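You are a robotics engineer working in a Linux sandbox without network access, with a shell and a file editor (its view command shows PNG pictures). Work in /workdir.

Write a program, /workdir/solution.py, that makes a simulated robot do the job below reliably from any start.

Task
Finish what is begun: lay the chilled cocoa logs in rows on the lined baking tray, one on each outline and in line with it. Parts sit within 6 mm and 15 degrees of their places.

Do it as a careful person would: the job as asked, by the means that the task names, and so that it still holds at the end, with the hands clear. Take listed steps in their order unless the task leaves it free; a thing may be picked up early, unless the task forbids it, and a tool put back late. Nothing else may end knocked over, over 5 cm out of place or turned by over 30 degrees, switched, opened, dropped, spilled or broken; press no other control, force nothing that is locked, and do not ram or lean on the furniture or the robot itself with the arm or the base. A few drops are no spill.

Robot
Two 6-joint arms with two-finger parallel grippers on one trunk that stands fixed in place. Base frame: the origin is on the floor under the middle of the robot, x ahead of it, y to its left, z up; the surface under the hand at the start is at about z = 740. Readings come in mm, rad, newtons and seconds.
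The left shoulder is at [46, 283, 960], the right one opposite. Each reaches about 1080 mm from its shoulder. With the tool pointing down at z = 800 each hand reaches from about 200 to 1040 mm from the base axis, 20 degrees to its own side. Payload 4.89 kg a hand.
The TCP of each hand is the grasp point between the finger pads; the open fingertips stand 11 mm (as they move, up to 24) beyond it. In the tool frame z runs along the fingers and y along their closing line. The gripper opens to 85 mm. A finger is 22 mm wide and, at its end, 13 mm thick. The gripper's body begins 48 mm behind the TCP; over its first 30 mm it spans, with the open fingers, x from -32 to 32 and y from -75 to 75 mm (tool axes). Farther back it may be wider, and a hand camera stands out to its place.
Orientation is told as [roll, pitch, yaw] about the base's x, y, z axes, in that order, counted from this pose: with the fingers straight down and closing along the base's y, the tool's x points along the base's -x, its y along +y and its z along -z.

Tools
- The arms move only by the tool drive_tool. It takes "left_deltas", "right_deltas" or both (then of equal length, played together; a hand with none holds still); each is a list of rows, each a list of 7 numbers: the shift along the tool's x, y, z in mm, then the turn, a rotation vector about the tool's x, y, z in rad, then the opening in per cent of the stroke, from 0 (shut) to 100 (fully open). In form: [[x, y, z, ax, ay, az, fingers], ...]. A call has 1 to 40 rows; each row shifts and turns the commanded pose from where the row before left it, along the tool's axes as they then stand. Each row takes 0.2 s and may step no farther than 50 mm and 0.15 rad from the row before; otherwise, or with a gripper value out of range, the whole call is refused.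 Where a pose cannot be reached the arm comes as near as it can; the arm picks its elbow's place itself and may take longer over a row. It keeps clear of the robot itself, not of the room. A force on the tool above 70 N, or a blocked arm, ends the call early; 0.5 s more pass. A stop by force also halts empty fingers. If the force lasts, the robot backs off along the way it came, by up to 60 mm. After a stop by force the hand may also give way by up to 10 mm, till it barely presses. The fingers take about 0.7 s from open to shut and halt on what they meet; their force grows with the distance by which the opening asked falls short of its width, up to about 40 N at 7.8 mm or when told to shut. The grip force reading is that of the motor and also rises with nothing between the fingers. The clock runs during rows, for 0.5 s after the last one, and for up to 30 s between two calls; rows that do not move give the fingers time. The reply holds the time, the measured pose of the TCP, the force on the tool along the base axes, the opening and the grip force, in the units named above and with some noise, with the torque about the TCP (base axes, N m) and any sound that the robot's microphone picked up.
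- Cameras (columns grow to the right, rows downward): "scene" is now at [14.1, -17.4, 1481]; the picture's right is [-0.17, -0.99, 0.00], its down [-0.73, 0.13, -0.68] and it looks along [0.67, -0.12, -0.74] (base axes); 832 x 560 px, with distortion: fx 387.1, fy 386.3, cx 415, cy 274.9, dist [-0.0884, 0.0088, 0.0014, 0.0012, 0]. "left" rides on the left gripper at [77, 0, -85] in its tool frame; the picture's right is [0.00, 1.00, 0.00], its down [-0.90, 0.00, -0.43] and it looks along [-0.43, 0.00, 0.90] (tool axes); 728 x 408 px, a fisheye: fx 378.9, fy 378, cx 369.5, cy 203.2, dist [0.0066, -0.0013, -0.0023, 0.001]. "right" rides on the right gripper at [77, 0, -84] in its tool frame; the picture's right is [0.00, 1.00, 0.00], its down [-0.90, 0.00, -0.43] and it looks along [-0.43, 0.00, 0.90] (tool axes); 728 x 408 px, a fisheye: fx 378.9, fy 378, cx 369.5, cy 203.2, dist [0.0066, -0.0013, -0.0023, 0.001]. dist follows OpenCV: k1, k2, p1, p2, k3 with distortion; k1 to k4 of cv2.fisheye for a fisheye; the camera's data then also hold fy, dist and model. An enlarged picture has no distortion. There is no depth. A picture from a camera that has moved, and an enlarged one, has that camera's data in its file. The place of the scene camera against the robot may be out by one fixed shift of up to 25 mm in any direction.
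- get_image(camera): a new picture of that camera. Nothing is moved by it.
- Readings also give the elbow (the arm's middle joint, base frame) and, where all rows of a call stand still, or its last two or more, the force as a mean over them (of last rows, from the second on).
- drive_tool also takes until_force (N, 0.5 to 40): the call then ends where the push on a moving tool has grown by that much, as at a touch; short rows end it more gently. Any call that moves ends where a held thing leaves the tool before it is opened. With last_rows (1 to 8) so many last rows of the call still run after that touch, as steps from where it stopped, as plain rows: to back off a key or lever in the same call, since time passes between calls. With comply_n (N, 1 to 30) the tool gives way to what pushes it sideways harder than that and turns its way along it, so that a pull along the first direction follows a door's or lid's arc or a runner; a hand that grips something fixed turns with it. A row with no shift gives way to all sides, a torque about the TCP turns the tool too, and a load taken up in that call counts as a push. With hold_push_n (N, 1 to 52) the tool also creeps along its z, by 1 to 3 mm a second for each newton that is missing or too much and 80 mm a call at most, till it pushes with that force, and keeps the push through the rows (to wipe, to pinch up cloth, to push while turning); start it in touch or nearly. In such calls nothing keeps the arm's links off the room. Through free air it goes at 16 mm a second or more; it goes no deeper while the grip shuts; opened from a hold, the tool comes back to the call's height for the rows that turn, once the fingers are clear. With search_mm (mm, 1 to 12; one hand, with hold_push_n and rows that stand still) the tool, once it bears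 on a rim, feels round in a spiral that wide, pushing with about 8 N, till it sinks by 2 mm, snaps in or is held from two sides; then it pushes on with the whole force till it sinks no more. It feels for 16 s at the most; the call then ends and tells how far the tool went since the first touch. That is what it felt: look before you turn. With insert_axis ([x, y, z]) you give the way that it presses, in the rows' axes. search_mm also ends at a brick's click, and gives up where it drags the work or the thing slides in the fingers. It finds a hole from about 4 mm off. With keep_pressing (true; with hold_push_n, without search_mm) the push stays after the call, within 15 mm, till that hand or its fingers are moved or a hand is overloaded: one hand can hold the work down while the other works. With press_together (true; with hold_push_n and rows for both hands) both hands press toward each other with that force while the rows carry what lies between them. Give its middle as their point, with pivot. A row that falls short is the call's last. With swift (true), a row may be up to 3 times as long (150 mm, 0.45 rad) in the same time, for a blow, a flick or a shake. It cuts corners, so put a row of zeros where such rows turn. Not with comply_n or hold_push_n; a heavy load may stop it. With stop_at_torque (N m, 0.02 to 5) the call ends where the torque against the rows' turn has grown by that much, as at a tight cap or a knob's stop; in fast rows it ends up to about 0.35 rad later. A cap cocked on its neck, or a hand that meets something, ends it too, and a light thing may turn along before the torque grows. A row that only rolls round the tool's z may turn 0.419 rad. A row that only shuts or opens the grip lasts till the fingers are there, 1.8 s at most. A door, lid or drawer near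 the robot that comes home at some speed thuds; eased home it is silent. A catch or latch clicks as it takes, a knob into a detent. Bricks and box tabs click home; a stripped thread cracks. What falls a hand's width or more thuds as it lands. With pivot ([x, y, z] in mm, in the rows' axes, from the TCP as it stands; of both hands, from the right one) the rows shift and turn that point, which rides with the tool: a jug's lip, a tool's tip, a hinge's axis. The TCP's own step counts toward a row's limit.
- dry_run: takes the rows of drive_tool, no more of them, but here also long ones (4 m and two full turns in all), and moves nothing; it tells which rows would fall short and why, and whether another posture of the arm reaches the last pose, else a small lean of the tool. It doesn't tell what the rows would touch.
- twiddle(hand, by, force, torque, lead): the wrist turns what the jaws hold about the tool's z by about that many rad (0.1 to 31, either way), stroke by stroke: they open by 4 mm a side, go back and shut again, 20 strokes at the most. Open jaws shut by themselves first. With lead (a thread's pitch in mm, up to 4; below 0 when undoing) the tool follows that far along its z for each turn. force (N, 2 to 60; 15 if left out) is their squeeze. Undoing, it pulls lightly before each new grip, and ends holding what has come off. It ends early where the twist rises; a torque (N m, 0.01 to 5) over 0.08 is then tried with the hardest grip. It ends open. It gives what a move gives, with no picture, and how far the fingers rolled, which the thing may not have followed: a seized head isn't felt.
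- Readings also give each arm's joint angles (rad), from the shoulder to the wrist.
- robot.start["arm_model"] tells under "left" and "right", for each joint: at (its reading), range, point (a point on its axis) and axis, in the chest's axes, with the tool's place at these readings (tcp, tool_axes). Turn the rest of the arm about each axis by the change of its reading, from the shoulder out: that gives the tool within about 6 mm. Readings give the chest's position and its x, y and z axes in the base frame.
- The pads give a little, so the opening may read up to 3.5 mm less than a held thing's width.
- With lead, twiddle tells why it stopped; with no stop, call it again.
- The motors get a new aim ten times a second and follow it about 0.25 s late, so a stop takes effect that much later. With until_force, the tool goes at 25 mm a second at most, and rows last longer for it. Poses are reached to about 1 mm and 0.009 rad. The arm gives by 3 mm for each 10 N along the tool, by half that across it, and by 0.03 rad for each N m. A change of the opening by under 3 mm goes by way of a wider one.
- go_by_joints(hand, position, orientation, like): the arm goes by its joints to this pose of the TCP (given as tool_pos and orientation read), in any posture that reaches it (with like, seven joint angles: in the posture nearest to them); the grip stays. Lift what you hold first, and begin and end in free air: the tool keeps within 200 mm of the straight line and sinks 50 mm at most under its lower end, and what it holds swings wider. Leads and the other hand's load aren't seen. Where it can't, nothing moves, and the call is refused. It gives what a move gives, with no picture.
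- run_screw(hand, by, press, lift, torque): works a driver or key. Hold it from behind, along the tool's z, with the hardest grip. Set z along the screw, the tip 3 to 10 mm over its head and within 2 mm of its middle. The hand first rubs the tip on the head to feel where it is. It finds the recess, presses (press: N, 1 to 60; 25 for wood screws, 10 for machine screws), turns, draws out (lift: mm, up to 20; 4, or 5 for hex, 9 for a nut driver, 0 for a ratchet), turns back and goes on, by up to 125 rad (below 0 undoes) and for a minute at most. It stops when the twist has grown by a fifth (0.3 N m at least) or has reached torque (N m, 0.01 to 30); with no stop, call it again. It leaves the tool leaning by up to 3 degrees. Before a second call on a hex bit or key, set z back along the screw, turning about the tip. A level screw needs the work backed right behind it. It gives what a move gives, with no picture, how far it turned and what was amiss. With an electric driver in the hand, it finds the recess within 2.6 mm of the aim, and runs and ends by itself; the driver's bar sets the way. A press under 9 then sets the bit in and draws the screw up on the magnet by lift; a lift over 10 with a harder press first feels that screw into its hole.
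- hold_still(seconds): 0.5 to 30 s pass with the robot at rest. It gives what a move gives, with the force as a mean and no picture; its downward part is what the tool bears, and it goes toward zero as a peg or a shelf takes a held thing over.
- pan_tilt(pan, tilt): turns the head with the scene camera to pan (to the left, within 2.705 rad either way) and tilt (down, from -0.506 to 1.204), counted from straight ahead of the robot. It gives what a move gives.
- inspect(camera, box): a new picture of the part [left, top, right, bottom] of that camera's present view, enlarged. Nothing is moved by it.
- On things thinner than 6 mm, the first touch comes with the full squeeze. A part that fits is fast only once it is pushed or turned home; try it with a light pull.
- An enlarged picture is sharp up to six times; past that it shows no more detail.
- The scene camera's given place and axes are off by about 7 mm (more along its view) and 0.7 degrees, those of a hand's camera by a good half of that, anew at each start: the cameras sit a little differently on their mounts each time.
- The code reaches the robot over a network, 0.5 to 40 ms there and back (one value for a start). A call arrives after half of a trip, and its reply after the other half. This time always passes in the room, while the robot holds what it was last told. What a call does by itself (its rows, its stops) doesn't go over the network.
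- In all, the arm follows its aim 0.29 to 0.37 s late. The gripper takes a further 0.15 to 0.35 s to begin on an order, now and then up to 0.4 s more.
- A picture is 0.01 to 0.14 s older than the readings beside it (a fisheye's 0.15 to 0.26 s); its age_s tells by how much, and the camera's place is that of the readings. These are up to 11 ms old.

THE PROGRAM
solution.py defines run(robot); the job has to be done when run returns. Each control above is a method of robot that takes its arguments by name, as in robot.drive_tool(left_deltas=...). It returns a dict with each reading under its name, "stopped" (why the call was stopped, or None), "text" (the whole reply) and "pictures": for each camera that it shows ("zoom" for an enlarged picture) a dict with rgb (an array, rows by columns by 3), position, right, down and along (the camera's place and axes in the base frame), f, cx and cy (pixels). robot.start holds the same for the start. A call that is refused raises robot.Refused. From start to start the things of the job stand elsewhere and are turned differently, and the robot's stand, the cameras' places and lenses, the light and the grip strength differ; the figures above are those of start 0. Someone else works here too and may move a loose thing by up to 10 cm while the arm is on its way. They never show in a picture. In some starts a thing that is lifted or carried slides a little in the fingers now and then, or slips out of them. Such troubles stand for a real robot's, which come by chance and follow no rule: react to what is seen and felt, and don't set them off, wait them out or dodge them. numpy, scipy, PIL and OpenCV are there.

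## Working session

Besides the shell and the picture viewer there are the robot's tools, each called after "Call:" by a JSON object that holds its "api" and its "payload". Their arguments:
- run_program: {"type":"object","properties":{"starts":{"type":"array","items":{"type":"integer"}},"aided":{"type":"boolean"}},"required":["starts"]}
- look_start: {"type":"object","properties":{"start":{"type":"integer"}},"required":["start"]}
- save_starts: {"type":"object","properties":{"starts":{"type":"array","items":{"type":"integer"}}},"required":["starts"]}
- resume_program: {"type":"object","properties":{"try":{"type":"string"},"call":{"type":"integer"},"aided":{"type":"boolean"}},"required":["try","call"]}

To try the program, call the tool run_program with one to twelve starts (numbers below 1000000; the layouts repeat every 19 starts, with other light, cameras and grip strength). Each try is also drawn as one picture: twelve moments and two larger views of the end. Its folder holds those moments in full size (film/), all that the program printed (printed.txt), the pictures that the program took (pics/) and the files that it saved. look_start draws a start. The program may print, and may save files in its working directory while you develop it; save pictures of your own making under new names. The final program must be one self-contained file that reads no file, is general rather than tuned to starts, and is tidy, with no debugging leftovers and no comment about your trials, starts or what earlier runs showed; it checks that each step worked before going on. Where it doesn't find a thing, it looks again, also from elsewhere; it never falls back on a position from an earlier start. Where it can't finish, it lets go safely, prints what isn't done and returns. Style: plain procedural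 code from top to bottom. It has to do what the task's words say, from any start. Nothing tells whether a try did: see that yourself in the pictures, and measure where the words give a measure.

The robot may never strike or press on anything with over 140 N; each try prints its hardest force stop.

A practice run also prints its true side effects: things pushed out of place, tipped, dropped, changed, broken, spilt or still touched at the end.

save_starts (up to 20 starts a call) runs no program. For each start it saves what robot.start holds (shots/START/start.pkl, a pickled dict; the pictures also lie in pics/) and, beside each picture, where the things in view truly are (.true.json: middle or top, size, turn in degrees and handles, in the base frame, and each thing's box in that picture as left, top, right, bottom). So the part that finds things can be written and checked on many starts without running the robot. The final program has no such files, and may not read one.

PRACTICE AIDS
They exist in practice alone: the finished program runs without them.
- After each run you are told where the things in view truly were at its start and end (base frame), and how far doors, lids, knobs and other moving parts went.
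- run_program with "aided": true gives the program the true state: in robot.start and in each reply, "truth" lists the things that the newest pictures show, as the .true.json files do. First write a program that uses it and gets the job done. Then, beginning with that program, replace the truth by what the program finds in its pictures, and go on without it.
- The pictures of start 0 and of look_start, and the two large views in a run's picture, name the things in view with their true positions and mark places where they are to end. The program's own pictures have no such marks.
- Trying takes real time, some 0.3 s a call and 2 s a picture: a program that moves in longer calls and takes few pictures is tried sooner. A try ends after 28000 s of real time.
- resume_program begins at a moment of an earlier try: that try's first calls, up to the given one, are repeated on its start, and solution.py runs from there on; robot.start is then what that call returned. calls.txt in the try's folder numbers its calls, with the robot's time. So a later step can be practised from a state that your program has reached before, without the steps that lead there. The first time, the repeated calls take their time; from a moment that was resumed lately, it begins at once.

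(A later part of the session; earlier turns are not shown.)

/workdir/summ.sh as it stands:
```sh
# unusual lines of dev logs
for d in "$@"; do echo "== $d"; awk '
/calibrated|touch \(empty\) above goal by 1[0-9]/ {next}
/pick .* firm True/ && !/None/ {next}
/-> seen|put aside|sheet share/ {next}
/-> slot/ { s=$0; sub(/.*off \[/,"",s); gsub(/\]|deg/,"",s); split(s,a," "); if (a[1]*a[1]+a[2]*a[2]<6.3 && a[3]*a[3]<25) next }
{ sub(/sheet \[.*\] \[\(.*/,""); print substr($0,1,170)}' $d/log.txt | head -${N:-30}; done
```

```bash
cd /workdir && ls && sh summ.sh runs/016* ; wc -l p*.py; cat build.sh; cat drop.py; cat dev.py
```

```text
bak
base.py
build.sh
cal.pkl
cal2.pkl
dev.py
drop.py
ld.py
mont.py
near.py
p1_head.py
p2_vision.py
p3_motion.py
p4_main.py
pics
probe.py
rig.py
runs
shots
show.py
solution.py
start0
summ.sh
t1.py
t10.py
t2.py
t3.py
t4.py
t5.py
t6.py
t7.py
t8.py
t9.py
vis.py
vis2.py
== runs/016_start60
  low liner share 0.23 pic 2
  low liner share 0.21 pic 3
[58s] survey pic 9 logs 28 open 12 
[227s] pick [ 58.1 256.5] pic 25 cost 4.2 shift 2 w 16 play 5 tip 2.2 firm False yaw 1.20  held 15.9 23.1
[254s]   ## DROP near [-185.  -78.]
[307s]   ## DROP near [-72. -78.]
[354s]   ## DROP near [213.1 -38.6]
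[405s] pick [297.5 257.2] pic 44 cost 5.1 shift 6 w 18 play 5 tip 6.4 firm False yaw 1.32  held 16.4 14.8
[437s]   ## DROP near [ -0. -78.]
[439s]     -> slot 25 off [-15.2  -2.6] 1.1deg pic 47 logs 28 open 4
[539s] pick [421.9 169.9] pic 57 cost 4.2 shift 0 w 16 play 5 tip 1.9 firm False yaw -0.04  held 16.2 25.7
END [587s] open [] logs 28 worst 2.2 3.4 real 756 pics 62
== runs/016_start61
  low liner share 0.5 pic 2
  low liner share 0.35 pic 3
[57s] survey pic 9 logs 28 open 12 
[110s]   ## DROP near [  0. -26.]
[207s]   ## DROP near [108. -26.]
[211s]   hemmed in [124.3 -84.3] no grip
[213s]   hemmed in [124.2 -83.6] no grip
[243s]     -> slot 20 off [ 1.5 -2.1] 0.0deg pic 30 logs 28 open 7
[258s] pick [369.5  29.2] pic 31 cost 5.6 shift 0 w 16 play 5 tip 8.4 firm False yaw 1.53  held 13.5 6.6
[311s]   ## DROP near [  92.5 -160. ]
[315s]     -> slot 27 off [16.4 -6.7] -2.2deg pic 38 logs 28 open 6
[334s] pick [ 179.2 -126.1] pic 39 cost 5.6 shift -2 w 32 play 5 tip 1.7 firm False yaw -0.59  held 31.9 13.3
[336s]   ## DROP near [244.6 -81.7]
[383s] pick [337.2 195.4] pic 44 cost 4.3 shift 2 w 16 play 5 tip 3.1 firm False yaw 1.10  held 16.2 13.1
[512s]   hemmed in [125.  -84.2] no grip
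[516s]   hemmed in [124.2 -84. ] no grip
[519s]   hemmed in [124.6 -84. ] no grip
[522s]   hemmed in [124.6 -84.1] no grip
[527s] survey pic 62 logs 28 open 1 
[535s] survey pic 63 logs 28 open 1 
[546s] survey pic 64 logs 28 open 1 
END [551s] open [27] logs 28 worst 18.2 2.2 real 736 pics 64
== runs/016_start62
  low liner share 0.4 pic 2
  low liner share 0.31 pic 3
[37s]   touch (empty) above goal by 8.3
[65s] survey pic 10 logs 28 open 12 
[93s]   ## DROP near [-36. -26.]
[192s]   ## DROP near [ 72. -26.]
[194s]     -> slot 19 off [ 12.9 -18.5] -7.9deg pic 23 logs 28 open 9
[351s] pick [324.7 198.2] pic 39 cost 4.2 shift -2 w 16 play 5 tip 1.9 firm False yaw 2.73  held 16.1 17.1
[438s]   ## DROP near [ 72. -78.]
[442s]     -> slot 25 off [-0.5 -2.6] -1.2deg pic 49 logs 28 open 2
[489s]   ## DROP near [108. -78.]
[505s] pick [ 163.1 -105.1] pic 55 cost 6.9 shift -6 w 32 play 5 tip 2.5 firm False yaw 2.20  held 32.9 16.3
END [548s] open [] logs 28 worst 2.5 2.2 real 737 pics 60
== runs/016_start69
  low liner share 0.33 pic 2
[54s] survey pic 9 logs 28 open 12 
[101s]   ## DROP near [ -0. -26.]
[173s]   ## DROP near [ 72. -26.]
[175s]     -> slot 20 off [-9.4 -3.9] -15.9deg pic 22 logs 28 open 9
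[274s] pick [279.  238.1] pic 32 cost 4.3 shift 2 w 16 play 5 tip 2.8 firm False yaw 0.12  held 16.2 18.6
[302s]   ## DROP near [-72. -78.]
[307s]     -> slot 22 off [-0.7  6. ] 5.6deg pic 36 logs 28 open 6
[333s]     -> slot 22 off [ 2.6 -0.1] 1.0deg pic 39 logs 28 open 5
[384s]   ## DROP near [ -0. -78.]
[385s]     -> slot 25 off [-14.5  -3.4] 1.0deg pic 44 logs 28 open 4
END [502s] open [] logs 28 worst 3.3 3.4 real 678 pics 57
== runs/016_start72
[70s] survey pic 12 logs 28 open 12 
[118s] pick [211.7 -20.8] pic 16 cost 5.6 shift 0 w 16 play 5 tip 9.5 firm False yaw 1.22 FAILED None held 26.1 0.2
[134s] pick [ 189.7 -150.9] pic 18 cost 5.5 shift 0 w 32 play 5 tip 2.3 firm False yaw 0.18  held 32.2 27.2
[415s] pick [389.2 210.3] pic 47 cost 5.2 shift 0 w 16 play 5 tip 6.1 firm False yaw 2.08  held 16.8 31.9
[465s] pick [213.  -21.1] pic 52 cost 8.3 shift 4 w 32 play 5 tip 2.4 firm False yaw -0.68  held 33.2 31.2
END [510s] open [] logs 28 worst 1.9 1.1 real 671 pics 57
  123 p1_head.py
  266 p2_vision.py
  185 p3_motion.py
  650 p4_main.py
   34 probe.py
 1258 total
cd /workdir; cat p1_head.py p2_vision.py p3_motion.py p4_main.py > solution.py
for f in "$@"; do cat $f.py >> solution.py; done
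python3 -c "import ast;ast.parse(open('solution.py').read())"; wc -l solution.py

_drive0 = drive
def drive(arm, goals, step=45.0, rest=0, **guard):
    job = _F.get('job')
    rng = _F.setdefault('rng', np.random.default_rng(int(abs(arm.robot.start['right_tool_pos'][0]) * 10 + arm.robot.start['pictures']['scene']['rgb'].sum()) % 99991))
    if job and arm.holding and goals and not guard and _F.get('drops', 0) < 4:
        rows, poses = plan_rows(arm, goals, step)
        laid = [l.pose[:2] for l in job.logs if seat(job, l) is not None]
        over = [k for k, p in enumerate(poses[:36]) if k >= 2 and min(np.linalg.norm(p[0][:2] - q) for q in laid) < 45]
        if len(rows) > 4 and rng.random() < (0.5 if over else 0.12):
            k = int(rng.choice(over)) if over else int(rng.integers(2, min(len(rows), 36)))
            rows = rows[:k + 2]
            for r in rows[k - 1:]: r[6] = 100 * (opening(arm) + 10) / STROKE
            rows.append([0.0] * 6 + [100 * arm.width / STROKE])
            arm.reading = arm.robot.drive_tool(**{arm.hand + '_deltas': rows})
            take_over(arm); _F['drops'] = _F.get('drops', 0) + 1
            _log(_t(arm), '  ## DROP near', to_local(job.tray, poses[k][0][:2]))
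            return False
    return _drive0(arm, goals, step=step, rest=rest, **guard)
_choose0 = choose_log
def choose_log(job):
    if job.arm.reading['t'] > 1150: raise Trouble('dev time cap')
    return _choose0(job)


# ---- development tracing (not in the final file)
import pickle as _pk, time as _time, functools as _ft, traceback as _tb
np.set_printoptions(precision=1, suppress=True, linewidth=200)
_F = {}
def _log(*a):
    print(*a, file=_F['f'], flush=True)
def _wrap(name, after):
    fn = globals()[name]
    def w(*a, **k):
        r = fn(*a, **k)
        after(r, *a, **k)
        return r
    globals()[name] = w
def _t(arm): return f"[{arm.reading['t']:.0f}s]"
def _pic(r, job):
    _F['job'] = job; _F['n'] = _F.get('n', 0) + 1
    _F.setdefault('pics', []).append({k: v for k, v in r.items() if k != 'rgb'})
_wrap('take_picture', _pic)
def _drive(r, arm, goals, **k):
    st = arm.reading['stopped']
    if not r and not (k.get('until_force') and st and "row's line" in st):
        _log(_t(arm), '  !! drive short', st, 'goal', np.array(goals[-1][0]) if goals else None, 'at', measured(arm), 'w', opening(arm))
_wrap('drive', _drive)
_wrap('calibrate', lambda r, job: _log(_t(job.arm), 'calibrated', job.mount[:3], np.degrees(job.mount[3:]).round(2).tolist(), job.tray[:2], np.degrees(job.tray[2]).round(2), 'table', round(job.table, 2)))
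_wrap('survey', lambda r, job, *a: _log(_t(job.arm), 'survey pic', _F['n'], 'logs', len(job.logs), 'open', len(open_slots(job)), 'sheet', None if job.sheet is None else to_local(job.tray, job.sheet[:2]), [tuple(to_local(job.tray, l.pose[:2]).round().astype(int).tolist()) for l in loose_logs(job)]))
def _g(g): return None if g is None else f"cost {g.cost:.1f} shift {g.shift} w {g.width:.0f} play {g.play} tip {g.tip:.1f} firm {g.firm} yaw {g.yaw:.2f}"
_wrap('pick_up', lambda r, job, g: _log(_t(job.arm), 'pick', to_local(job.tray, g.log.pose[:2]), 'pic', _F['n'], _g(g), '' if r else 'FAILED None', 'held', opening(job.arm), job.arm.reading[job.arm.hand + '_finger_force']))
_wrap('choose_grip', lambda r, job, log: (r is None or r.log is not log) and _log(_t(job.arm), '  hemmed in', to_local(job.tray, log.pose[:2]), 'neighbour' if r else 'no grip'))
_wrap('look_closely', lambda r, job, log: r is None and _log(_t(job.arm), 'look', to_local(job.tray, log.pose[:2]), 'nothing loose; pic', _F['n']))
_wrap('lower', lambda r, arm, z: r and not arm.holding and _log(_t(arm), '  touch (empty) above goal by', round(measured(arm)[2] - z, 1)))
_wrap('reachable', lambda r, arm, p, yaw: r or _log('  unreachable', p, round(yaw, 2)))
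_wrap('put_aside', lambda r, job, g: _log(_t(job.arm), '  put aside at', to_local(job.tray, job.arm.place[:2])))
_wrap('follow_tray', lambda r, job, pic: r or _log(_t(job.arm), '  !! tray relocated', job.tray))
def _fl(r, pic, pose, z, *a):
    if r[2] < 0.5: _log('  low liner share', round(r[2], 2), 'pic', _F['n'])
_wrap('fit_liner', _fl)
def _fs(r, pics, pose, z):
    if r[1] < 0.55 or np.linalg.norm(r[0][:2] - pose[:2]) > 2.5: _log('  sheet share', round(r[1], 2), 'moved', r[0][:2] - pose[:2], 'pic', _F['n'])
_wrap('fit_sheet', _fs)
def _off(job, l):
    p = to_local(job.tray, l.pose[:2]); k = np.linalg.norm(SLOTS - p, axis=1).argmin()
    return int(k), p - SLOTS[k], np.degrees(axis_angle(l.pose[2] - job.tray[2] - np.pi / 2))
def _above(r, job, n):
    l = min(job.logs, key=lambda l: np.linalg.norm(l.pose[:2] - job.arm.place[:2])); k, e, a = _off(job, l)
    _log(_t(job.arm), f'    -> slot {k} off {e} {a:.1f}deg' if np.abs(e).max() < 30 else '    -> seen', 'pic', _F['n'], 'logs', len(job.logs), 'open', len(open_slots(job)))
_wrap('look_from_above', _above)
_run = run
def run(robot):
    _F.clear(); _F['f'] = open('log.txt', 'w'); t0 = _time.time()
    try:
        _run(robot)
    except Exception:
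        _log(_tb.format_exc()); raise
    finally:
        job = _F.get('job')
        if job:
            o = [_off(job, l) for l in job.logs]
            _log('END', _t(job.arm), 'open', open_slots(job), 'logs', len(job.logs), 'worst', round(max(np.linalg.norm(e) for _, e, _ in o), 1), round(max(abs(a) for *_, a in o), 1), 'real', round(_time.time() - t0), 'pics', _F['n'])
            st = {k: v for k, v in vars(job).items() if k != 'arm'}
            for k in ('tall', 'inside'): st[k] = st[k].astype(np.float16)
            _pk.dump((st, _F['pics']), open('state.pkl', 'wb'))
```

```bash
cd /workdir && cat p1_head.py p2_vision.py
```

```text
"""Lay the loose cocoa logs on the empty outlines of the lined baking tray.

Lengths are in mm and angles in rad. A flat pose is [x, y, angle] in the base frame.
"""
from types import SimpleNamespace

import cv2
import numpy as np
from scipy.ndimage import gaussian_filter1d, map_coordinates
from scipy.sparse.csgraph import dijkstra
from scipy.spatial.transform import Rotation

# The things. Heights count from the table top.
LOG = np.array([16.0, 8.0, 7.5])        # half length, width and height
SLOTS = np.array([[(c - 3) * 36.0, (1.5 - r) * 52.0] for r in range(4) for c in range(7)])
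OUTLINE = (10.2, 18.2)                  # half sizes of the printed lines
BORDER = (137.5, 112.6)
TRAY = SimpleNamespace(half=(150.0, 125.0), rim=26.0, wall=12.0)    # the baking tray
SHEET = SimpleNamespace(half=(145.0, 100.0), rim=12.0, wall=9.0)    # the flat tray beside it
FLOOR = 3.8                             # of either tray
ALLOWED = (6.0, np.radians(15))         # how far off its outline a log may lie
SEATED = (3.5, np.radians(9))           # a log that is clearly seen farther off than this is laid again
NEIGHBOURHOOD = 50.0                    # nearer than this, one log may be in the way of the fingers at another

# The robot. The place of a hand is the point between its shut fingertips.
DOWN = np.diag([-1.0, 1.0, -1.0])       # tool axes at orientation zero
TIP = 24.1                              # from the TCP to the shut fingertips
CAMERA_BACK, CAMERA_UP = 77.0, 109.0    # from the shut fingertips to the hand camera
STROKE = 85.0
ARM, WRIST = 805.0, (100.0, 134.0, 266.0)   # usable length of the two long links; offsets out, aside and down
NEAREST = 312.0                         # nearer to the arm's first axis an upright hand would meet the robot
MAX_LEAN, YAW_RANGE = 0.72, 2.75
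TABLE_GUESS = 740.0
CARRY, HOVER, SURVEY = 48.0, 86.0, 336.0    # heights of the hand
HIGHEST_GRIP = 9.4                      # fingertips above a log's foot at which it can still be lifted

# The map of the table.
MAP_CENTRE, MAP_HALF, MAP_STEP = np.array([600.0, 0.0]), (560, 840), 2.0


class Trouble(Exception):
    """The job cannot go on."""


# ---------------------------------------------------------------- geometry

def turn(angle):
    return np.array([[np.cos(angle), -np.sin(angle)], [np.sin(angle), np.cos(angle)]])


def heading(angle):
    return np.stack([np.cos(angle), np.sin(angle)], -1)


def to_base(pose, points):
    return np.asarray(points) @ turn(pose[2]).T + pose[:2]


def to_local(pose, points):
    return (np.asarray(points) - pose[:2]) @ turn(pose[2])


def at_height(points, z):
    points = np.asarray(points, float)
    return np.concatenate([points, np.broadcast_to(z, points.shape[:-1])[..., None]], -1)


def axis_angle(angle):
    """The smallest turn that is equal to this one for a thing with two like ends."""
    return (angle + np.pi / 2) % np.pi - np.pi / 2


def depth_in(pose, half, points):
    """How far points lie inside a rectangle; below zero outside of it."""
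    return (np.asarray(half) - np.abs(to_local(pose, points))).min(-1)


def grid(centre, half, step):
    x, y = np.meshgrid(np.arange(-half[0], half[0], step), np.arange(-half[1], half[1], step))
    return np.stack([x, y], -1) + centre


def rectangle(half, step, corner):
    """Points on the straight sides of a rounded rectangle, and their normals."""
    points, normals = [], []
    for k in (0, 1):
        span = half[1 - k] - corner
        for side in (-1, 1):
            for t in np.linspace(-span, span, int(2 * span / step) + 1):
                points.append(np.roll([side * half[k], t], k))
                normals.append(np.roll([side, 0.0], k))
    return np.array(points), np.array(normals)


def liner_lines():
    points, normals = rectangle(OUTLINE, 4.5, 5.4)
    edge, edge_normals = rectangle(BORDER, 4, 6)
    return (np.vstack([points + slot for slot in SLOTS] + [edge]),
            np.vstack([normals] * len(SLOTS) + [edge_normals]))


LINES, LINE_NORMALS = liner_lines()
MAP = grid(MAP_CENTRE, MAP_HALF, MAP_STEP)


def solve(misses, start, spread, noise):
    """Robust least squares; spread tells how far each unknown may lie from its start."""
    start, spread = np.array(start, float), np.array(spread, float)
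    x = start.copy()
    for scale in noise * np.array([16, 8, 4, 2, 1, 1, 1]):
        e = misses(x)
        jac = np.stack([(misses(x + d * 1e-3) - e) / 1e-3 for d in np.diag(spread)], 1)
        w = 1 / (scale ** 2 + e ** 2)
        x = x - spread * np.linalg.solve(jac.T @ (jac * w[:, None]) + np.eye(len(x)),
                                         jac.T @ (w * e) + (x - start) / spread)
    return x


def tip_length(width):
    """How far the fingertips stand beyond the TCP at this opening."""
    return TIP - 57.15 + np.sqrt(57.15 ** 2 - (width / 2 - 6) ** 2)


# ---------------------------------------------------------------- pictures

def project(pic, points):
    """The pixels of points in an enlarged picture or in one of the scene camera."""
    d = points - pic["position"]
    depth = d @ pic["along"]
    x, y = d @ pic["right"] / np.maximum(depth, 1), d @ pic["down"] / np.maximum(depth, 1)
    r2 = x * x + y * y
    if pic.get("dist") is not None:
        k = pic["dist"]
        s = 1 + r2 * (k[0] + r2 * (k[1] + r2 * k[4]))
        x, y = (x * s + 2 * k[2] * x * y + k[3] * (r2 + 2 * x * x),
                y * s + 2 * k[3] * x * y + k[2] * (r2 + 2 * y * y))
    pixels = np.stack([pic["cx"] + pic["f"] * x, pic["cy"] + pic.get("fy", pic["f"]) * y], -1)
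    return np.where(((depth > 1) & (r2 < 3))[..., None], pixels, -100.0)


def unproject(pic, pixels, z):
    """Where the rays of an enlarged picture's pixels meet the level z."""
    rays = (pic["along"] + np.outer(pixels[:, 0] - pic["cx"], pic["right"]) / pic["f"]
            + np.outer(pixels[:, 1] - pic["cy"], pic["down"]) / pic["f"])
    return pic["position"][:2] + rays[:, :2] * (z - pic["position"][2]) / rays[:, 2:]


def remounted(pic, mount):
    """The picture with its camera shifted by mount[:3] and turned by mount[3:], in its own axes."""
    axes = np.array([pic["right"], pic["down"], pic["along"]]).T
    right, down, along = (axes @ Rotation.from_rotvec(mount[3:6]).as_matrix()).T
    return dict(pic, position=pic["position"] + axes @ mount[:3], right=right, down=down, along=along)


def sight(pic, points):
    """The pixels of points, and whether they are in the picture and clear of the fingers."""
    pixels = project(pic, points)
    rows, cols = pic["rgb"].shape[:2]
    seen = (pixels >= 1).all(-1) & (pixels <= [cols - 2, rows - 2]).all(-1)
    if "tool" in pic:
        place, axes, width, holding = pic["tool"]
        eye, ray = (pic["position"] - place) @ axes, (points - pic["position"]) @ axes
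        tip = tip_length(width) + 5
        t = (tip - eye[2]) / np.maximum(ray[..., 2], 1e-6)
        x, y = eye[0] + t * ray[..., 0], eye[1] + t * ray[..., 1]
        seen &= (x > (24 if holding else 13)) | (np.abs(y) < width / 2 - 9)
    return pixels, seen


def flatten(pic, points, z):
    """Brightness, redness and blueness (all logarithmic) at a grid on the level z, and what is seen."""
    pixels, seen = sight(pic, at_height(points, z))
    rgb = cv2.remap(pic["rgb"], pixels.astype(np.float32), None, cv2.INTER_LINEAR, borderMode=cv2.BORDER_REPLICATE)
    red, green, blue = np.log(cv2.GaussianBlur(rgb.astype(np.float32), (0, 0), 0.7) + 4).transpose(2, 0, 1)
    return green, red - green, blue - red, seen


def disc(size):
    return cv2.getStructuringElement(cv2.MORPH_ELLIPSE, (int(size) | 1,) * 2)


def darkness(bright, size):
    """How much darker than its surroundings whatever is narrower than size pixels is."""
    return cv2.morphologyEx(bright, cv2.MORPH_CLOSE, disc(size)) - bright


def opened(mask, size):
    return cv2.morphologyEx(mask.astype(np.uint8), cv2.MORPH_OPEN, disc(size))


def best_match(layers, angles):
    """Slide and turn templates over images. Each layer is an image, template points (px) and weights."""
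    reach = int(max(np.linalg.norm(points, axis=1).max() for _, points, _ in layers)) + 2
    best = (-np.inf, None, None)
    for angle in angles:
        score = 0
        for image, points, weights in layers:
            kernel = np.zeros((2 * reach + 1,) * 2, np.float32)
            col, row = (np.round(points @ turn(angle).T).astype(int) + reach).T
            np.add.at(kernel, (row, col), weights)
            score = score + cv2.filter2D(image.astype(np.float32), -1, kernel, borderType=cv2.BORDER_CONSTANT)
        if score.max() > best[0]:
            best = (score.max(), np.unravel_index(score.argmax(), score.shape), angle)
    return best


def trace(pic, mix, points, normals, z, reach, ridge):
    """Search along each normal for a dark line (ridge) or for a fall of the colour mix.

    Gives the places found, the strength there and whether the place could be seen.
    """
    steps = np.arange(-reach - 2.5, reach + 2.6, 0.25)
    pixels, seen = sight(pic, at_height(points[:, None] + normals[:, None] * steps[:, None], z))
    values = sum(weight * np.log(4 + map_coordinates(pic["rgb"][..., k], pixels.T[::-1], np.float32, order=1).T)
                 for k, weight in enumerate(mix) if weight)
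    values = gaussian_filter1d(values, 2, axis=1)
    if ridge:
        response = np.minimum(values[:, :-20], values[:, 20:]) - values[:, 10:-10]
    else:
        response = values[:, 7:-13] - values[:, 13:-7]
    response = gaussian_filter1d(response, 1.5, axis=1)
    n, top = np.arange(len(points)), response.argmax(1)
    inner = np.clip(top, 1, response.shape[1] - 2)
    a, b, c = response[n, inner - 1], response[n, inner], response[n, inner + 1]
    offset = steps[10 + inner] + 0.25 * np.clip((a - c) / (2 * np.minimum(a - 2 * b + c, -1e-9)), -1, 1)
    return points + normals * offset[:, None], np.where(top == inner, b, 0), seen.all(1)


def table_tint(pic, centre, z):
    """Redness and blueness of the table, the bluest large thing around the tray."""
    _, red, blue, seen = flatten(pic, grid(centre, (250, 250), 3.0), z)
    low, high = np.percentile(blue[seen], [75, 92])
    table = seen & (blue >= low) & (blue <= high)
    return np.median(red[table]), np.median(blue[table])


# ---------------------------------------------------------------- the baking tray

def rough_tray(pic):
    """Middle and direction of the rows of laid logs in a scene picture, or None."""
    bright, _, _, seen = flatten(pic, MAP, TABLE_GUESS + LOG[2])
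    _, _, stats, centres = cv2.connectedComponentsWithStats(opened((darkness(bright, 17) > 0.55) & seen, 5))
    area = stats[:, cv2.CC_STAT_AREA] * MAP_STEP ** 2
    blobs = MAP[0, 0] + centres[(area > 200) & (area < 1000)] * MAP_STEP
    most, found = 7, None
    for first in blobs:
        for d in blobs - first:
            scale = np.linalg.norm(d) / 108
            if abs(scale - 1) < 0.07:
                angle = np.arctan2(d[1], d[0])
                cells = to_local([*first, angle], blobs) / (np.array([36, 52]) * scale)
                on = (np.abs(cells - cells.round()) * [36, 52] < 7).all(1) & (np.abs(cells - [3, 0]) < [3.5, 2.5]).all(1)
                if on.sum() > most:
                    most, found = on.sum(), np.array([*np.median(blobs[on], 0), angle])
    return found


def search_liner(pic, centre, z, tint, angles):
    """The pose at which the liner's print matches best, with no table showing through it."""
    points = grid(centre, (270, 270), 1.0)
    bright, _, blue, seen = flatten(pic, points, z)
    lines = np.minimum(darkness(bright, 7), 0.35) * cv2.erode(seen.astype(np.uint8), disc(9))
    lines = cv2.GaussianBlur(lines, (0, 0), 1.8) - cv2.GaussianBlur(lines, (0, 0), 6)
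    edge, normals = rectangle(BORDER, 4, 0)
    inside = np.vstack([edge - normals * d for d in (4, 12, 20)])
    _, (row, col), angle = best_match([(lines[::2, ::2], LINES / 2, 1 / len(LINES)),
                                       ((seen & (blue > tint[1] - 0.2))[::2, ::2], inside / 2, -0.2 / len(inside))],
                                      angles)
    return np.array([*points[2 * row, 2 * col], angle])


def liner_marks(pic, pose, z, reach):
    """Which points of the print were found, their pixels, and how many were in view."""
    places, strength, seen = trace(pic, (0, 1, 0), to_base(pose, LINES), LINE_NORMALS @ turn(pose[2]).T, z, reach, True)
    found = np.flatnonzero(seen & (strength > 0.1))
    return found, project(pic, at_height(places[found], z)), seen.sum()


def liner_misses(pic, pose, z, found, pixels):
    return ((to_local(pose, unproject(pic, pixels, z)) - LINES[found]) * LINE_NORMALS[found]).sum(1)


def fit_liner(pic, pose, z, z_spread=0.5):
    """Refine the liner's pose and level. Gives both and the share of the print in view that fits."""
    x = np.array([*pose, z])
    for reach in (5, 4, 2.5):
        found, pixels, in_view = liner_marks(pic, x[:3], x[3], reach)
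        if len(found) < 25:
            return pose, z, 0.0
        x = solve(lambda v: liner_misses(pic, v[:3], v[3], found, pixels), x, [5, 5, 0.05, z_spread], 0.5)
    return x[:3], x[3], (np.abs(liner_misses(pic, x[:3], x[3], found, pixels)) < 0.8).sum() / in_view


def fit_mount(views, z, z_spread):
    """The hand camera's mount error and the liner's pose and level, from (picture, pose, level) views."""
    x = start = np.array([0, 0, 0, 0, 0, 0, *views[0][1], z])
    marks = [liner_marks(pic, pose, level, 3)[:2] for pic, pose, level in views]
    for _ in range(2):
        def misses(v):
            return np.concatenate([liner_misses(remounted(view[0], v), v[6:9], v[9], *mark)
                                   for view, mark in zip(views, marks)])
        x = solve(misses, start, [3, 3, 3, 0.004, 0.004, 0.004, 10, 10, 0.1, z_spread], 0.4)
        error = np.median(np.abs(misses(x)))
        marks = [liner_marks(remounted(view[0], x), x[6:9], x[9], 2)[:2] for view in views]
    return x[:6], x[6:9], x[9], error


# ---------------------------------------------------------------- the supply tray and the logs

def search_sheet(table, known):
    """The supply tray on the map: a rectangle that is not table, with table all round it. None if none."""
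    edge, normals = rectangle(SHEET.half, 8, 0)
    bands = np.vstack([edge - normals * d for d in (4, 12, 30, -4, -12)])
    weights = np.repeat([1, 1, 1, -1.5, -1.5], len(edge)) / (6 * len(edge))
    image = (np.where(table, -1.0, 1.0) * known)[::2, ::2]
    score, (row, col), angle = best_match([(image, bands / (2 * MAP_STEP), weights)], np.radians(np.arange(0, 180, 2.5)))
    return np.array([*MAP[2 * row, 2 * col], angle]) if score > 0.65 else None


def fit_sheet(pics, pose, z):
    """Refine the supply tray's pose from its rim. Gives it and the share of the rim in view that fits."""
    edge, normals = rectangle(SHEET.half, 4, 8)
    for reach in (8, 3):
        traces = [trace(pic, (1, 0, -1), to_base(pose, edge), normals @ turn(pose[2]).T, z, reach, False) for pic in pics]
        places, strength, seen = (np.concatenate(part) for part in zip(*traces))
        found = np.flatnonzero(seen & (strength > 0.06))

        def misses(v):
            return ((to_local(v, places[found]) - edge[found % len(edge)]) * normals[found % len(edge)]).sum(1)
        pose = solve(misses, pose, [2, 2, 0.02], 0.7)
    return pose, (np.abs(misses(pose)) < 1.5).sum() / seen.sum() if seen.sum() > 10 else 1.0


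def silhouette(pic, log, z):
    """Points and normals of a log's outline as this camera sees it, on the level of the log's middle."""
    power, size = 3.3, LOG - 0.6        # a log shows a little smaller than it is
    t = np.linspace(0, 2 * np.pi, 48, endpoint=False)
    flat = np.stack([np.cos(t), np.sin(t)], 1)
    normals = np.sign(flat) * np.abs(flat) ** (power - 1) / LOG[:2]
    normals /= np.linalg.norm(normals, axis=1, keepdims=True)
    slant = -to_local(log, pic["position"][:2]) / (z - pic["position"][2])
    scaled = np.column_stack([normals, -normals @ slant]) * size
    q = power / (power - 1)
    touch = size * np.sign(scaled) * (np.abs(scaled) / np.linalg.norm(scaled, q, axis=1, keepdims=True)) ** (q - 1)
    return to_base(log, touch[:, :2] - touch[:, 2:] * slant), normals @ turn(log[2]).T


def fit_log(pic, place, z, tint):
    """The pose of a log within 10 mm of this place, and how well its shape fits there (1 at best)."""
    bright, red, _, seen = flatten(pic, grid(place, (34, 34), 0.5), z)
    brown = red - tint[0] + 0.06 * (np.percentile(bright, 80) - bright)
    brown = cv2.morphologyEx(brown, cv2.MORPH_OPEN, disc(7))        # without the printed lines
    image = (np.clip((brown - 0.3 - 0.2 * np.median(brown)) / 0.09, -1, 1) * seen).astype(np.float32)

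    def match(angle):
        outline = silhouette(pic, np.array([*place, angle]), z)[0] - place
        mask = cv2.fillConvexPoly(np.zeros((96, 96), np.uint8), np.int32((outline + 24) * 32), 255, cv2.LINE_AA, 4)
        kernel = mask - 0.65 * cv2.blur(mask.astype(np.float32), (15, 15))
        _, score, _, at = cv2.minMaxLoc(cv2.matchTemplate(image, kernel / np.abs(kernel).sum(), cv2.TM_CCORR))
        return score, *(place + np.array(at) / 2 - 10), angle

    best = max(match(angle) for angle in np.radians(np.arange(0, 180, 18)))
    for step in np.radians([9, 4.5, 2.2, 1.1]):
        best = max(best, match(best[3] - step), match(best[3] + step))
    return np.array(best[1:]), best[0]


def find_logs(pic, centre, half, tint, level):
    """The poses of the logs in a square of the table; level gives the height of the ground at a point."""
    points = grid(centre, (half, half), 1.0)
    bright, red, _, seen = flatten(pic, points, level(centre) + LOG[2])
    brown = opened(seen & (red - tint[0] > 0.27) & (darkness(bright, 41) > 0.4), 7)
    count, labels, stats, _ = cv2.connectedComponentsWithStats(brown)
    logs = []
    for label in range(1, count):
        left, top, width, height, _ = stats[label]
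        window = np.s_[top:top + height, left:left + width]
        blob = (labels[window] == label).astype(np.uint8)
        while 200 < blob.sum() < 3000:      # logs that touch share a blob
            soft = cv2.GaussianBlur(blob.astype(np.float32), (0, 0), 6, borderType=cv2.BORDER_CONSTANT) * blob
            place = points[window][np.unravel_index(soft.argmax(), soft.shape)]
            log, score = fit_log(pic, place, level(place) + LOG[2], tint)
            if score < 0.42 or depth_in(log, LOG[:2] + 2, place) < 0:
                break
            logs.append(log)
            blob = opened(blob & (depth_in(log, LOG[:2] + 2, points[window]) < 0), 7)
    return logs
```

```bash
cd /workdir && cat p3_motion.py
```

```text
# ---------------------------------------------------------------- moving an arm
# A hand's yaw is the direction in which its camera looks ahead. The fingers point down,
# and lean only where the place is too near or too far for that.

def tool_pose(arm):
    reading = arm.reading
    return (np.array(reading[arm.hand + "_tool_pos"], float),
            Rotation.from_euler("xyz", reading[arm.hand + "_orientation"]).as_matrix() @ DOWN)


def measured(arm):
    tcp, axes = tool_pose(arm)
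    return tcp + TIP * axes[:, 2]


def opening(arm):
    return arm.reading[arm.hand + "_gripper_width"]


def within_reach(arm, places, slack=0.0):
    """The nearest places on the same level that an upright hand reaches, or misses by the slack at most."""
    d = places[..., :2] - arm.base[:2]
    distance = np.linalg.norm(d, axis=-1, keepdims=True)
    farthest = np.hypot(np.sqrt(ARM ** 2 - (places[..., 2:] + WRIST[2] - arm.base[2]) ** 2) + WRIST[0], WRIST[1])
    return at_height(arm.base[:2] + d / distance * np.clip(distance, NEAREST - slack, farthest + slack), places[..., 2])


def hand_axes(arm, places, yaws):
    """The hand's directions ahead, sideways and up as the columns of matrices, with the least lean that reaches.

    Where it can, the hand leans about its closing line, since that keeps both fingertips on one level.
    """
    d = places[..., None, :] - arm.base
    radial = np.arctan2(d[..., 1], d[..., 0]) + np.pi * (np.linalg.norm(d[..., :2], axis=-1) < 0.7 * ARM)
    aside = axis_angle(np.asarray(yaws)[..., None] - radial)
    aside = np.sign(aside) * np.minimum(np.abs(aside), 0.8 * (np.pi / 2 - np.abs(aside)))
    steps = np.arange(0, MAX_LEAN + 0.3, 0.005)     # past the greatest lean it swings toward the radial
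    angle = np.minimum(steps, MAX_LEAN)
    toward = heading(radial + aside * np.minimum((MAX_LEAN + 0.3 - steps) / 0.3, 1))
    up = at_height(-toward * np.sin(angle)[:, None], np.cos(angle))
    wrist = d + WRIST[2] * up
    distance = np.linalg.norm(wrist[..., :2], axis=-1)
    pitch = np.arctan2(-(up * wrist)[..., :2].sum(-1) / distance, up[..., 2])
    span = np.hypot(np.sqrt(np.abs(distance ** 2 - WRIST[1] ** 2)) - WRIST[0] * np.cos(pitch),
                    wrist[..., 2] - WRIST[0] * np.sin(pitch))
    least = np.maximum(np.maximum(span - ARM, NEAREST - distance), 0).argmin(-1)
    lean = np.take_along_axis(toward * angle[:, None], least[..., None, None], -2)[..., 0, :] @ turn(np.pi / 2)
    return (Rotation.from_rotvec(at_height(lean, 0)) * Rotation.from_rotvec(np.multiply.outer(yaws, [0, 0, 1]))).as_matrix()


def middle_yaw(arm, point):
    """The yaw at which the last wrist joint is in the middle of its range."""
    d = point[:2] - arm.base[:2]
    return np.arctan2(d[1], d[0]) + arm.side * np.arcsin(WRIST[1] / max(np.linalg.norm(d), NEAREST))


def allowed_yaw(arm, point, yaw):
    middle = middle_yaw(arm, point)
    return np.clip(yaw, middle - YAW_RANGE, middle + YAW_RANGE)


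def yaws_along(arm, point, angle):
    """The yaws in line with an angle that the wrist allows at this point, the nearest first."""
    middle = middle_yaw(arm, point)
    yaws = middle + axis_angle(angle - middle) + np.array([-np.pi, 0, np.pi])
    return sorted(yaws[np.abs(yaws - middle) < YAW_RANGE], key=lambda yaw: abs(yaw - arm.yaw))


def take_over(arm):
    """Make the measured pose the commanded one, as the robot does after a stop."""
    arm.place, arm.axes = measured(arm), tool_pose(arm)[1]
    m, middle = arm.axes @ DOWN, middle_yaw(arm, arm.place)
    arm.yaw = middle + 2 * axis_angle((np.arctan2(m[1, 0] - m[0, 1], m[0, 0] + m[1, 1]) - middle) / 2)


def new_arm(robot, hand):
    """An arm with its commanded pose (place, axes, yaw) and its commanded opening (width)."""
    arm = SimpleNamespace(robot=robot, hand=hand, side=1 if hand == "left" else -1, reading=robot.start, holding=False,
                          base=np.add(robot.start["arm_model"][hand]["point"][0], robot.start["chest position"]))
    arm.width = min(opening(arm), STROKE)
    take_over(arm)
    return arm


def plan_rows(arm, goals, step):
    """Rows along straight lines through the goals (place, yaw), and the commanded pose after each row."""
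    line = [np.array([*arm.place, arm.yaw])]
    for place, yaw in goals:
        count = int(max(np.linalg.norm(place - line[-1][:3]) / step, abs(yaw - line[-1][3]) / 0.145)) + 1
        line += list(np.linspace(line[-1], [*place, yaw], count + 1)[1:])
    tcp, axes = arm.place - TIP * arm.axes[:, 2], arm.axes
    rows, poses = [], []
    for goal in line[1:]:
        goal_axes = hand_axes(arm, goal[:3], goal[3]) @ DOWN
        spin = Rotation.from_matrix(axes.T @ goal_axes).as_rotvec()
        count = int(np.linalg.norm(spin) / 0.149) + 1
        shift = (goal[:3] - TIP * goal_axes[:, 2] - tcp) / count
        for _ in range(count):
            rows.append([*(axes.T @ shift).tolist(), *(spin / count).tolist(), float(100 * arm.width / STROKE)])
            tcp, axes = tcp + shift, axes @ Rotation.from_rotvec(spin / count).as_matrix()
            poses.append((tcp + TIP * axes[:, 2], axes, goal[3]))
    return rows, poses


def reachable(arm, place, yaw):
    rows, _ = plan_rows(arm, [(at_height(place[:2], arm.place[2]), yaw), (place, yaw)], 150)
    return len(rows) > 40 or "would fall short" not in arm.robot.dry_run(**{arm.hand + "_deltas": rows})["text"]


def drive(arm, goals, step=45.0, rest=0, **guard):
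    """Drive through the goals and rest for some rows. Tells whether the move ran to its end."""
    rows, poses = plan_rows(arm, goals, step)
    rows += [[0.0] * 6 + [float(100 * arm.width / STROKE)]] * rest
    poses += [poses[-1] if poses else (arm.place, arm.axes, arm.yaw)] * rest
    for first in range(0, len(rows), 40):
        arm.reading = arm.robot.drive_tool(**{arm.hand + "_deltas": rows[first:first + 40]}, **guard)
        start, stop = arm.place, arm.reading["stopped"]
        arm.place, arm.axes, arm.yaw = poses[:first + 40][-1]
        if stop and "on the row's line" in stop and guard:
            line = (arm.place - start) / np.linalg.norm(arm.place - start)
            arm.place = start + line * (line @ (measured(arm) - start))
            return False
        if stop or np.linalg.norm(measured(arm) - arm.place) > 10:
            take_over(arm)
            return False
    return True


def set_fingers(arm, width):
    if abs(width - arm.width) >= 3:     # a smaller change would go by way of a wider opening
        arm.width = width
        drive(arm, [], rest=1)


def settle_on(arm, place):
    """Take out what a move has missed this place by."""
    for _ in range(2):
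        miss = place - measured(arm)
        if not 0.7 < np.linalg.norm(miss) < 10:
            return
        drive(arm, [(arm.place + miss, arm.yaw)])


def lower(arm, z):
    """Go straight down to z, gently. Tells whether something was touched on the way."""
    way = max(measured(arm)[2] - z, 0.1)
    return not drive(arm, [(arm.place - [0, 0, way], arm.yaw)], step=2.5, until_force=3.0)


def rise(arm, z, rest=0):
    """Go straight up to z, slowly at first."""
    way = z - arm.place[2]
    if way > 1:
        stages = [part for part in (4, 14) if part < way] + [way]
        drive(arm, [(arm.place + [0, 0, part], arm.yaw) for part in stages], step=25, rest=rest)


def has_log(arm):
    """Whether something keeps the fingers from reaching their commanded opening."""
    return opening(arm) > max(arm.width + 1.5, 11.5) and arm.reading[arm.hand + "_finger_force"] > 3


def squeeze(arm, width):
    """Shut on a log of about this width with a moderate force. Tells whether it is held."""
    target = width - 5
    while target > 7:
        set_fingers(arm, target)
        if has_log(arm) and opening(arm) > target + 2.4:
            break
        target = min(opening(arm) - 5, target - 3.1)
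    arm.holding = has_log(arm)
    return arm.holding


def let_go(arm):
    set_fingers(arm, opening(arm) + 6.5)
    arm.holding = False


def park(arm):
    """Draw the hand up and back to its own side."""
    high = max(arm.place[2], TABLE_GUESS + SURVEY)
    drive(arm, [(at_height(arm.place[:2], high), arm.yaw), (np.array([380, arm.side * 510, high]), 0.0)])
```

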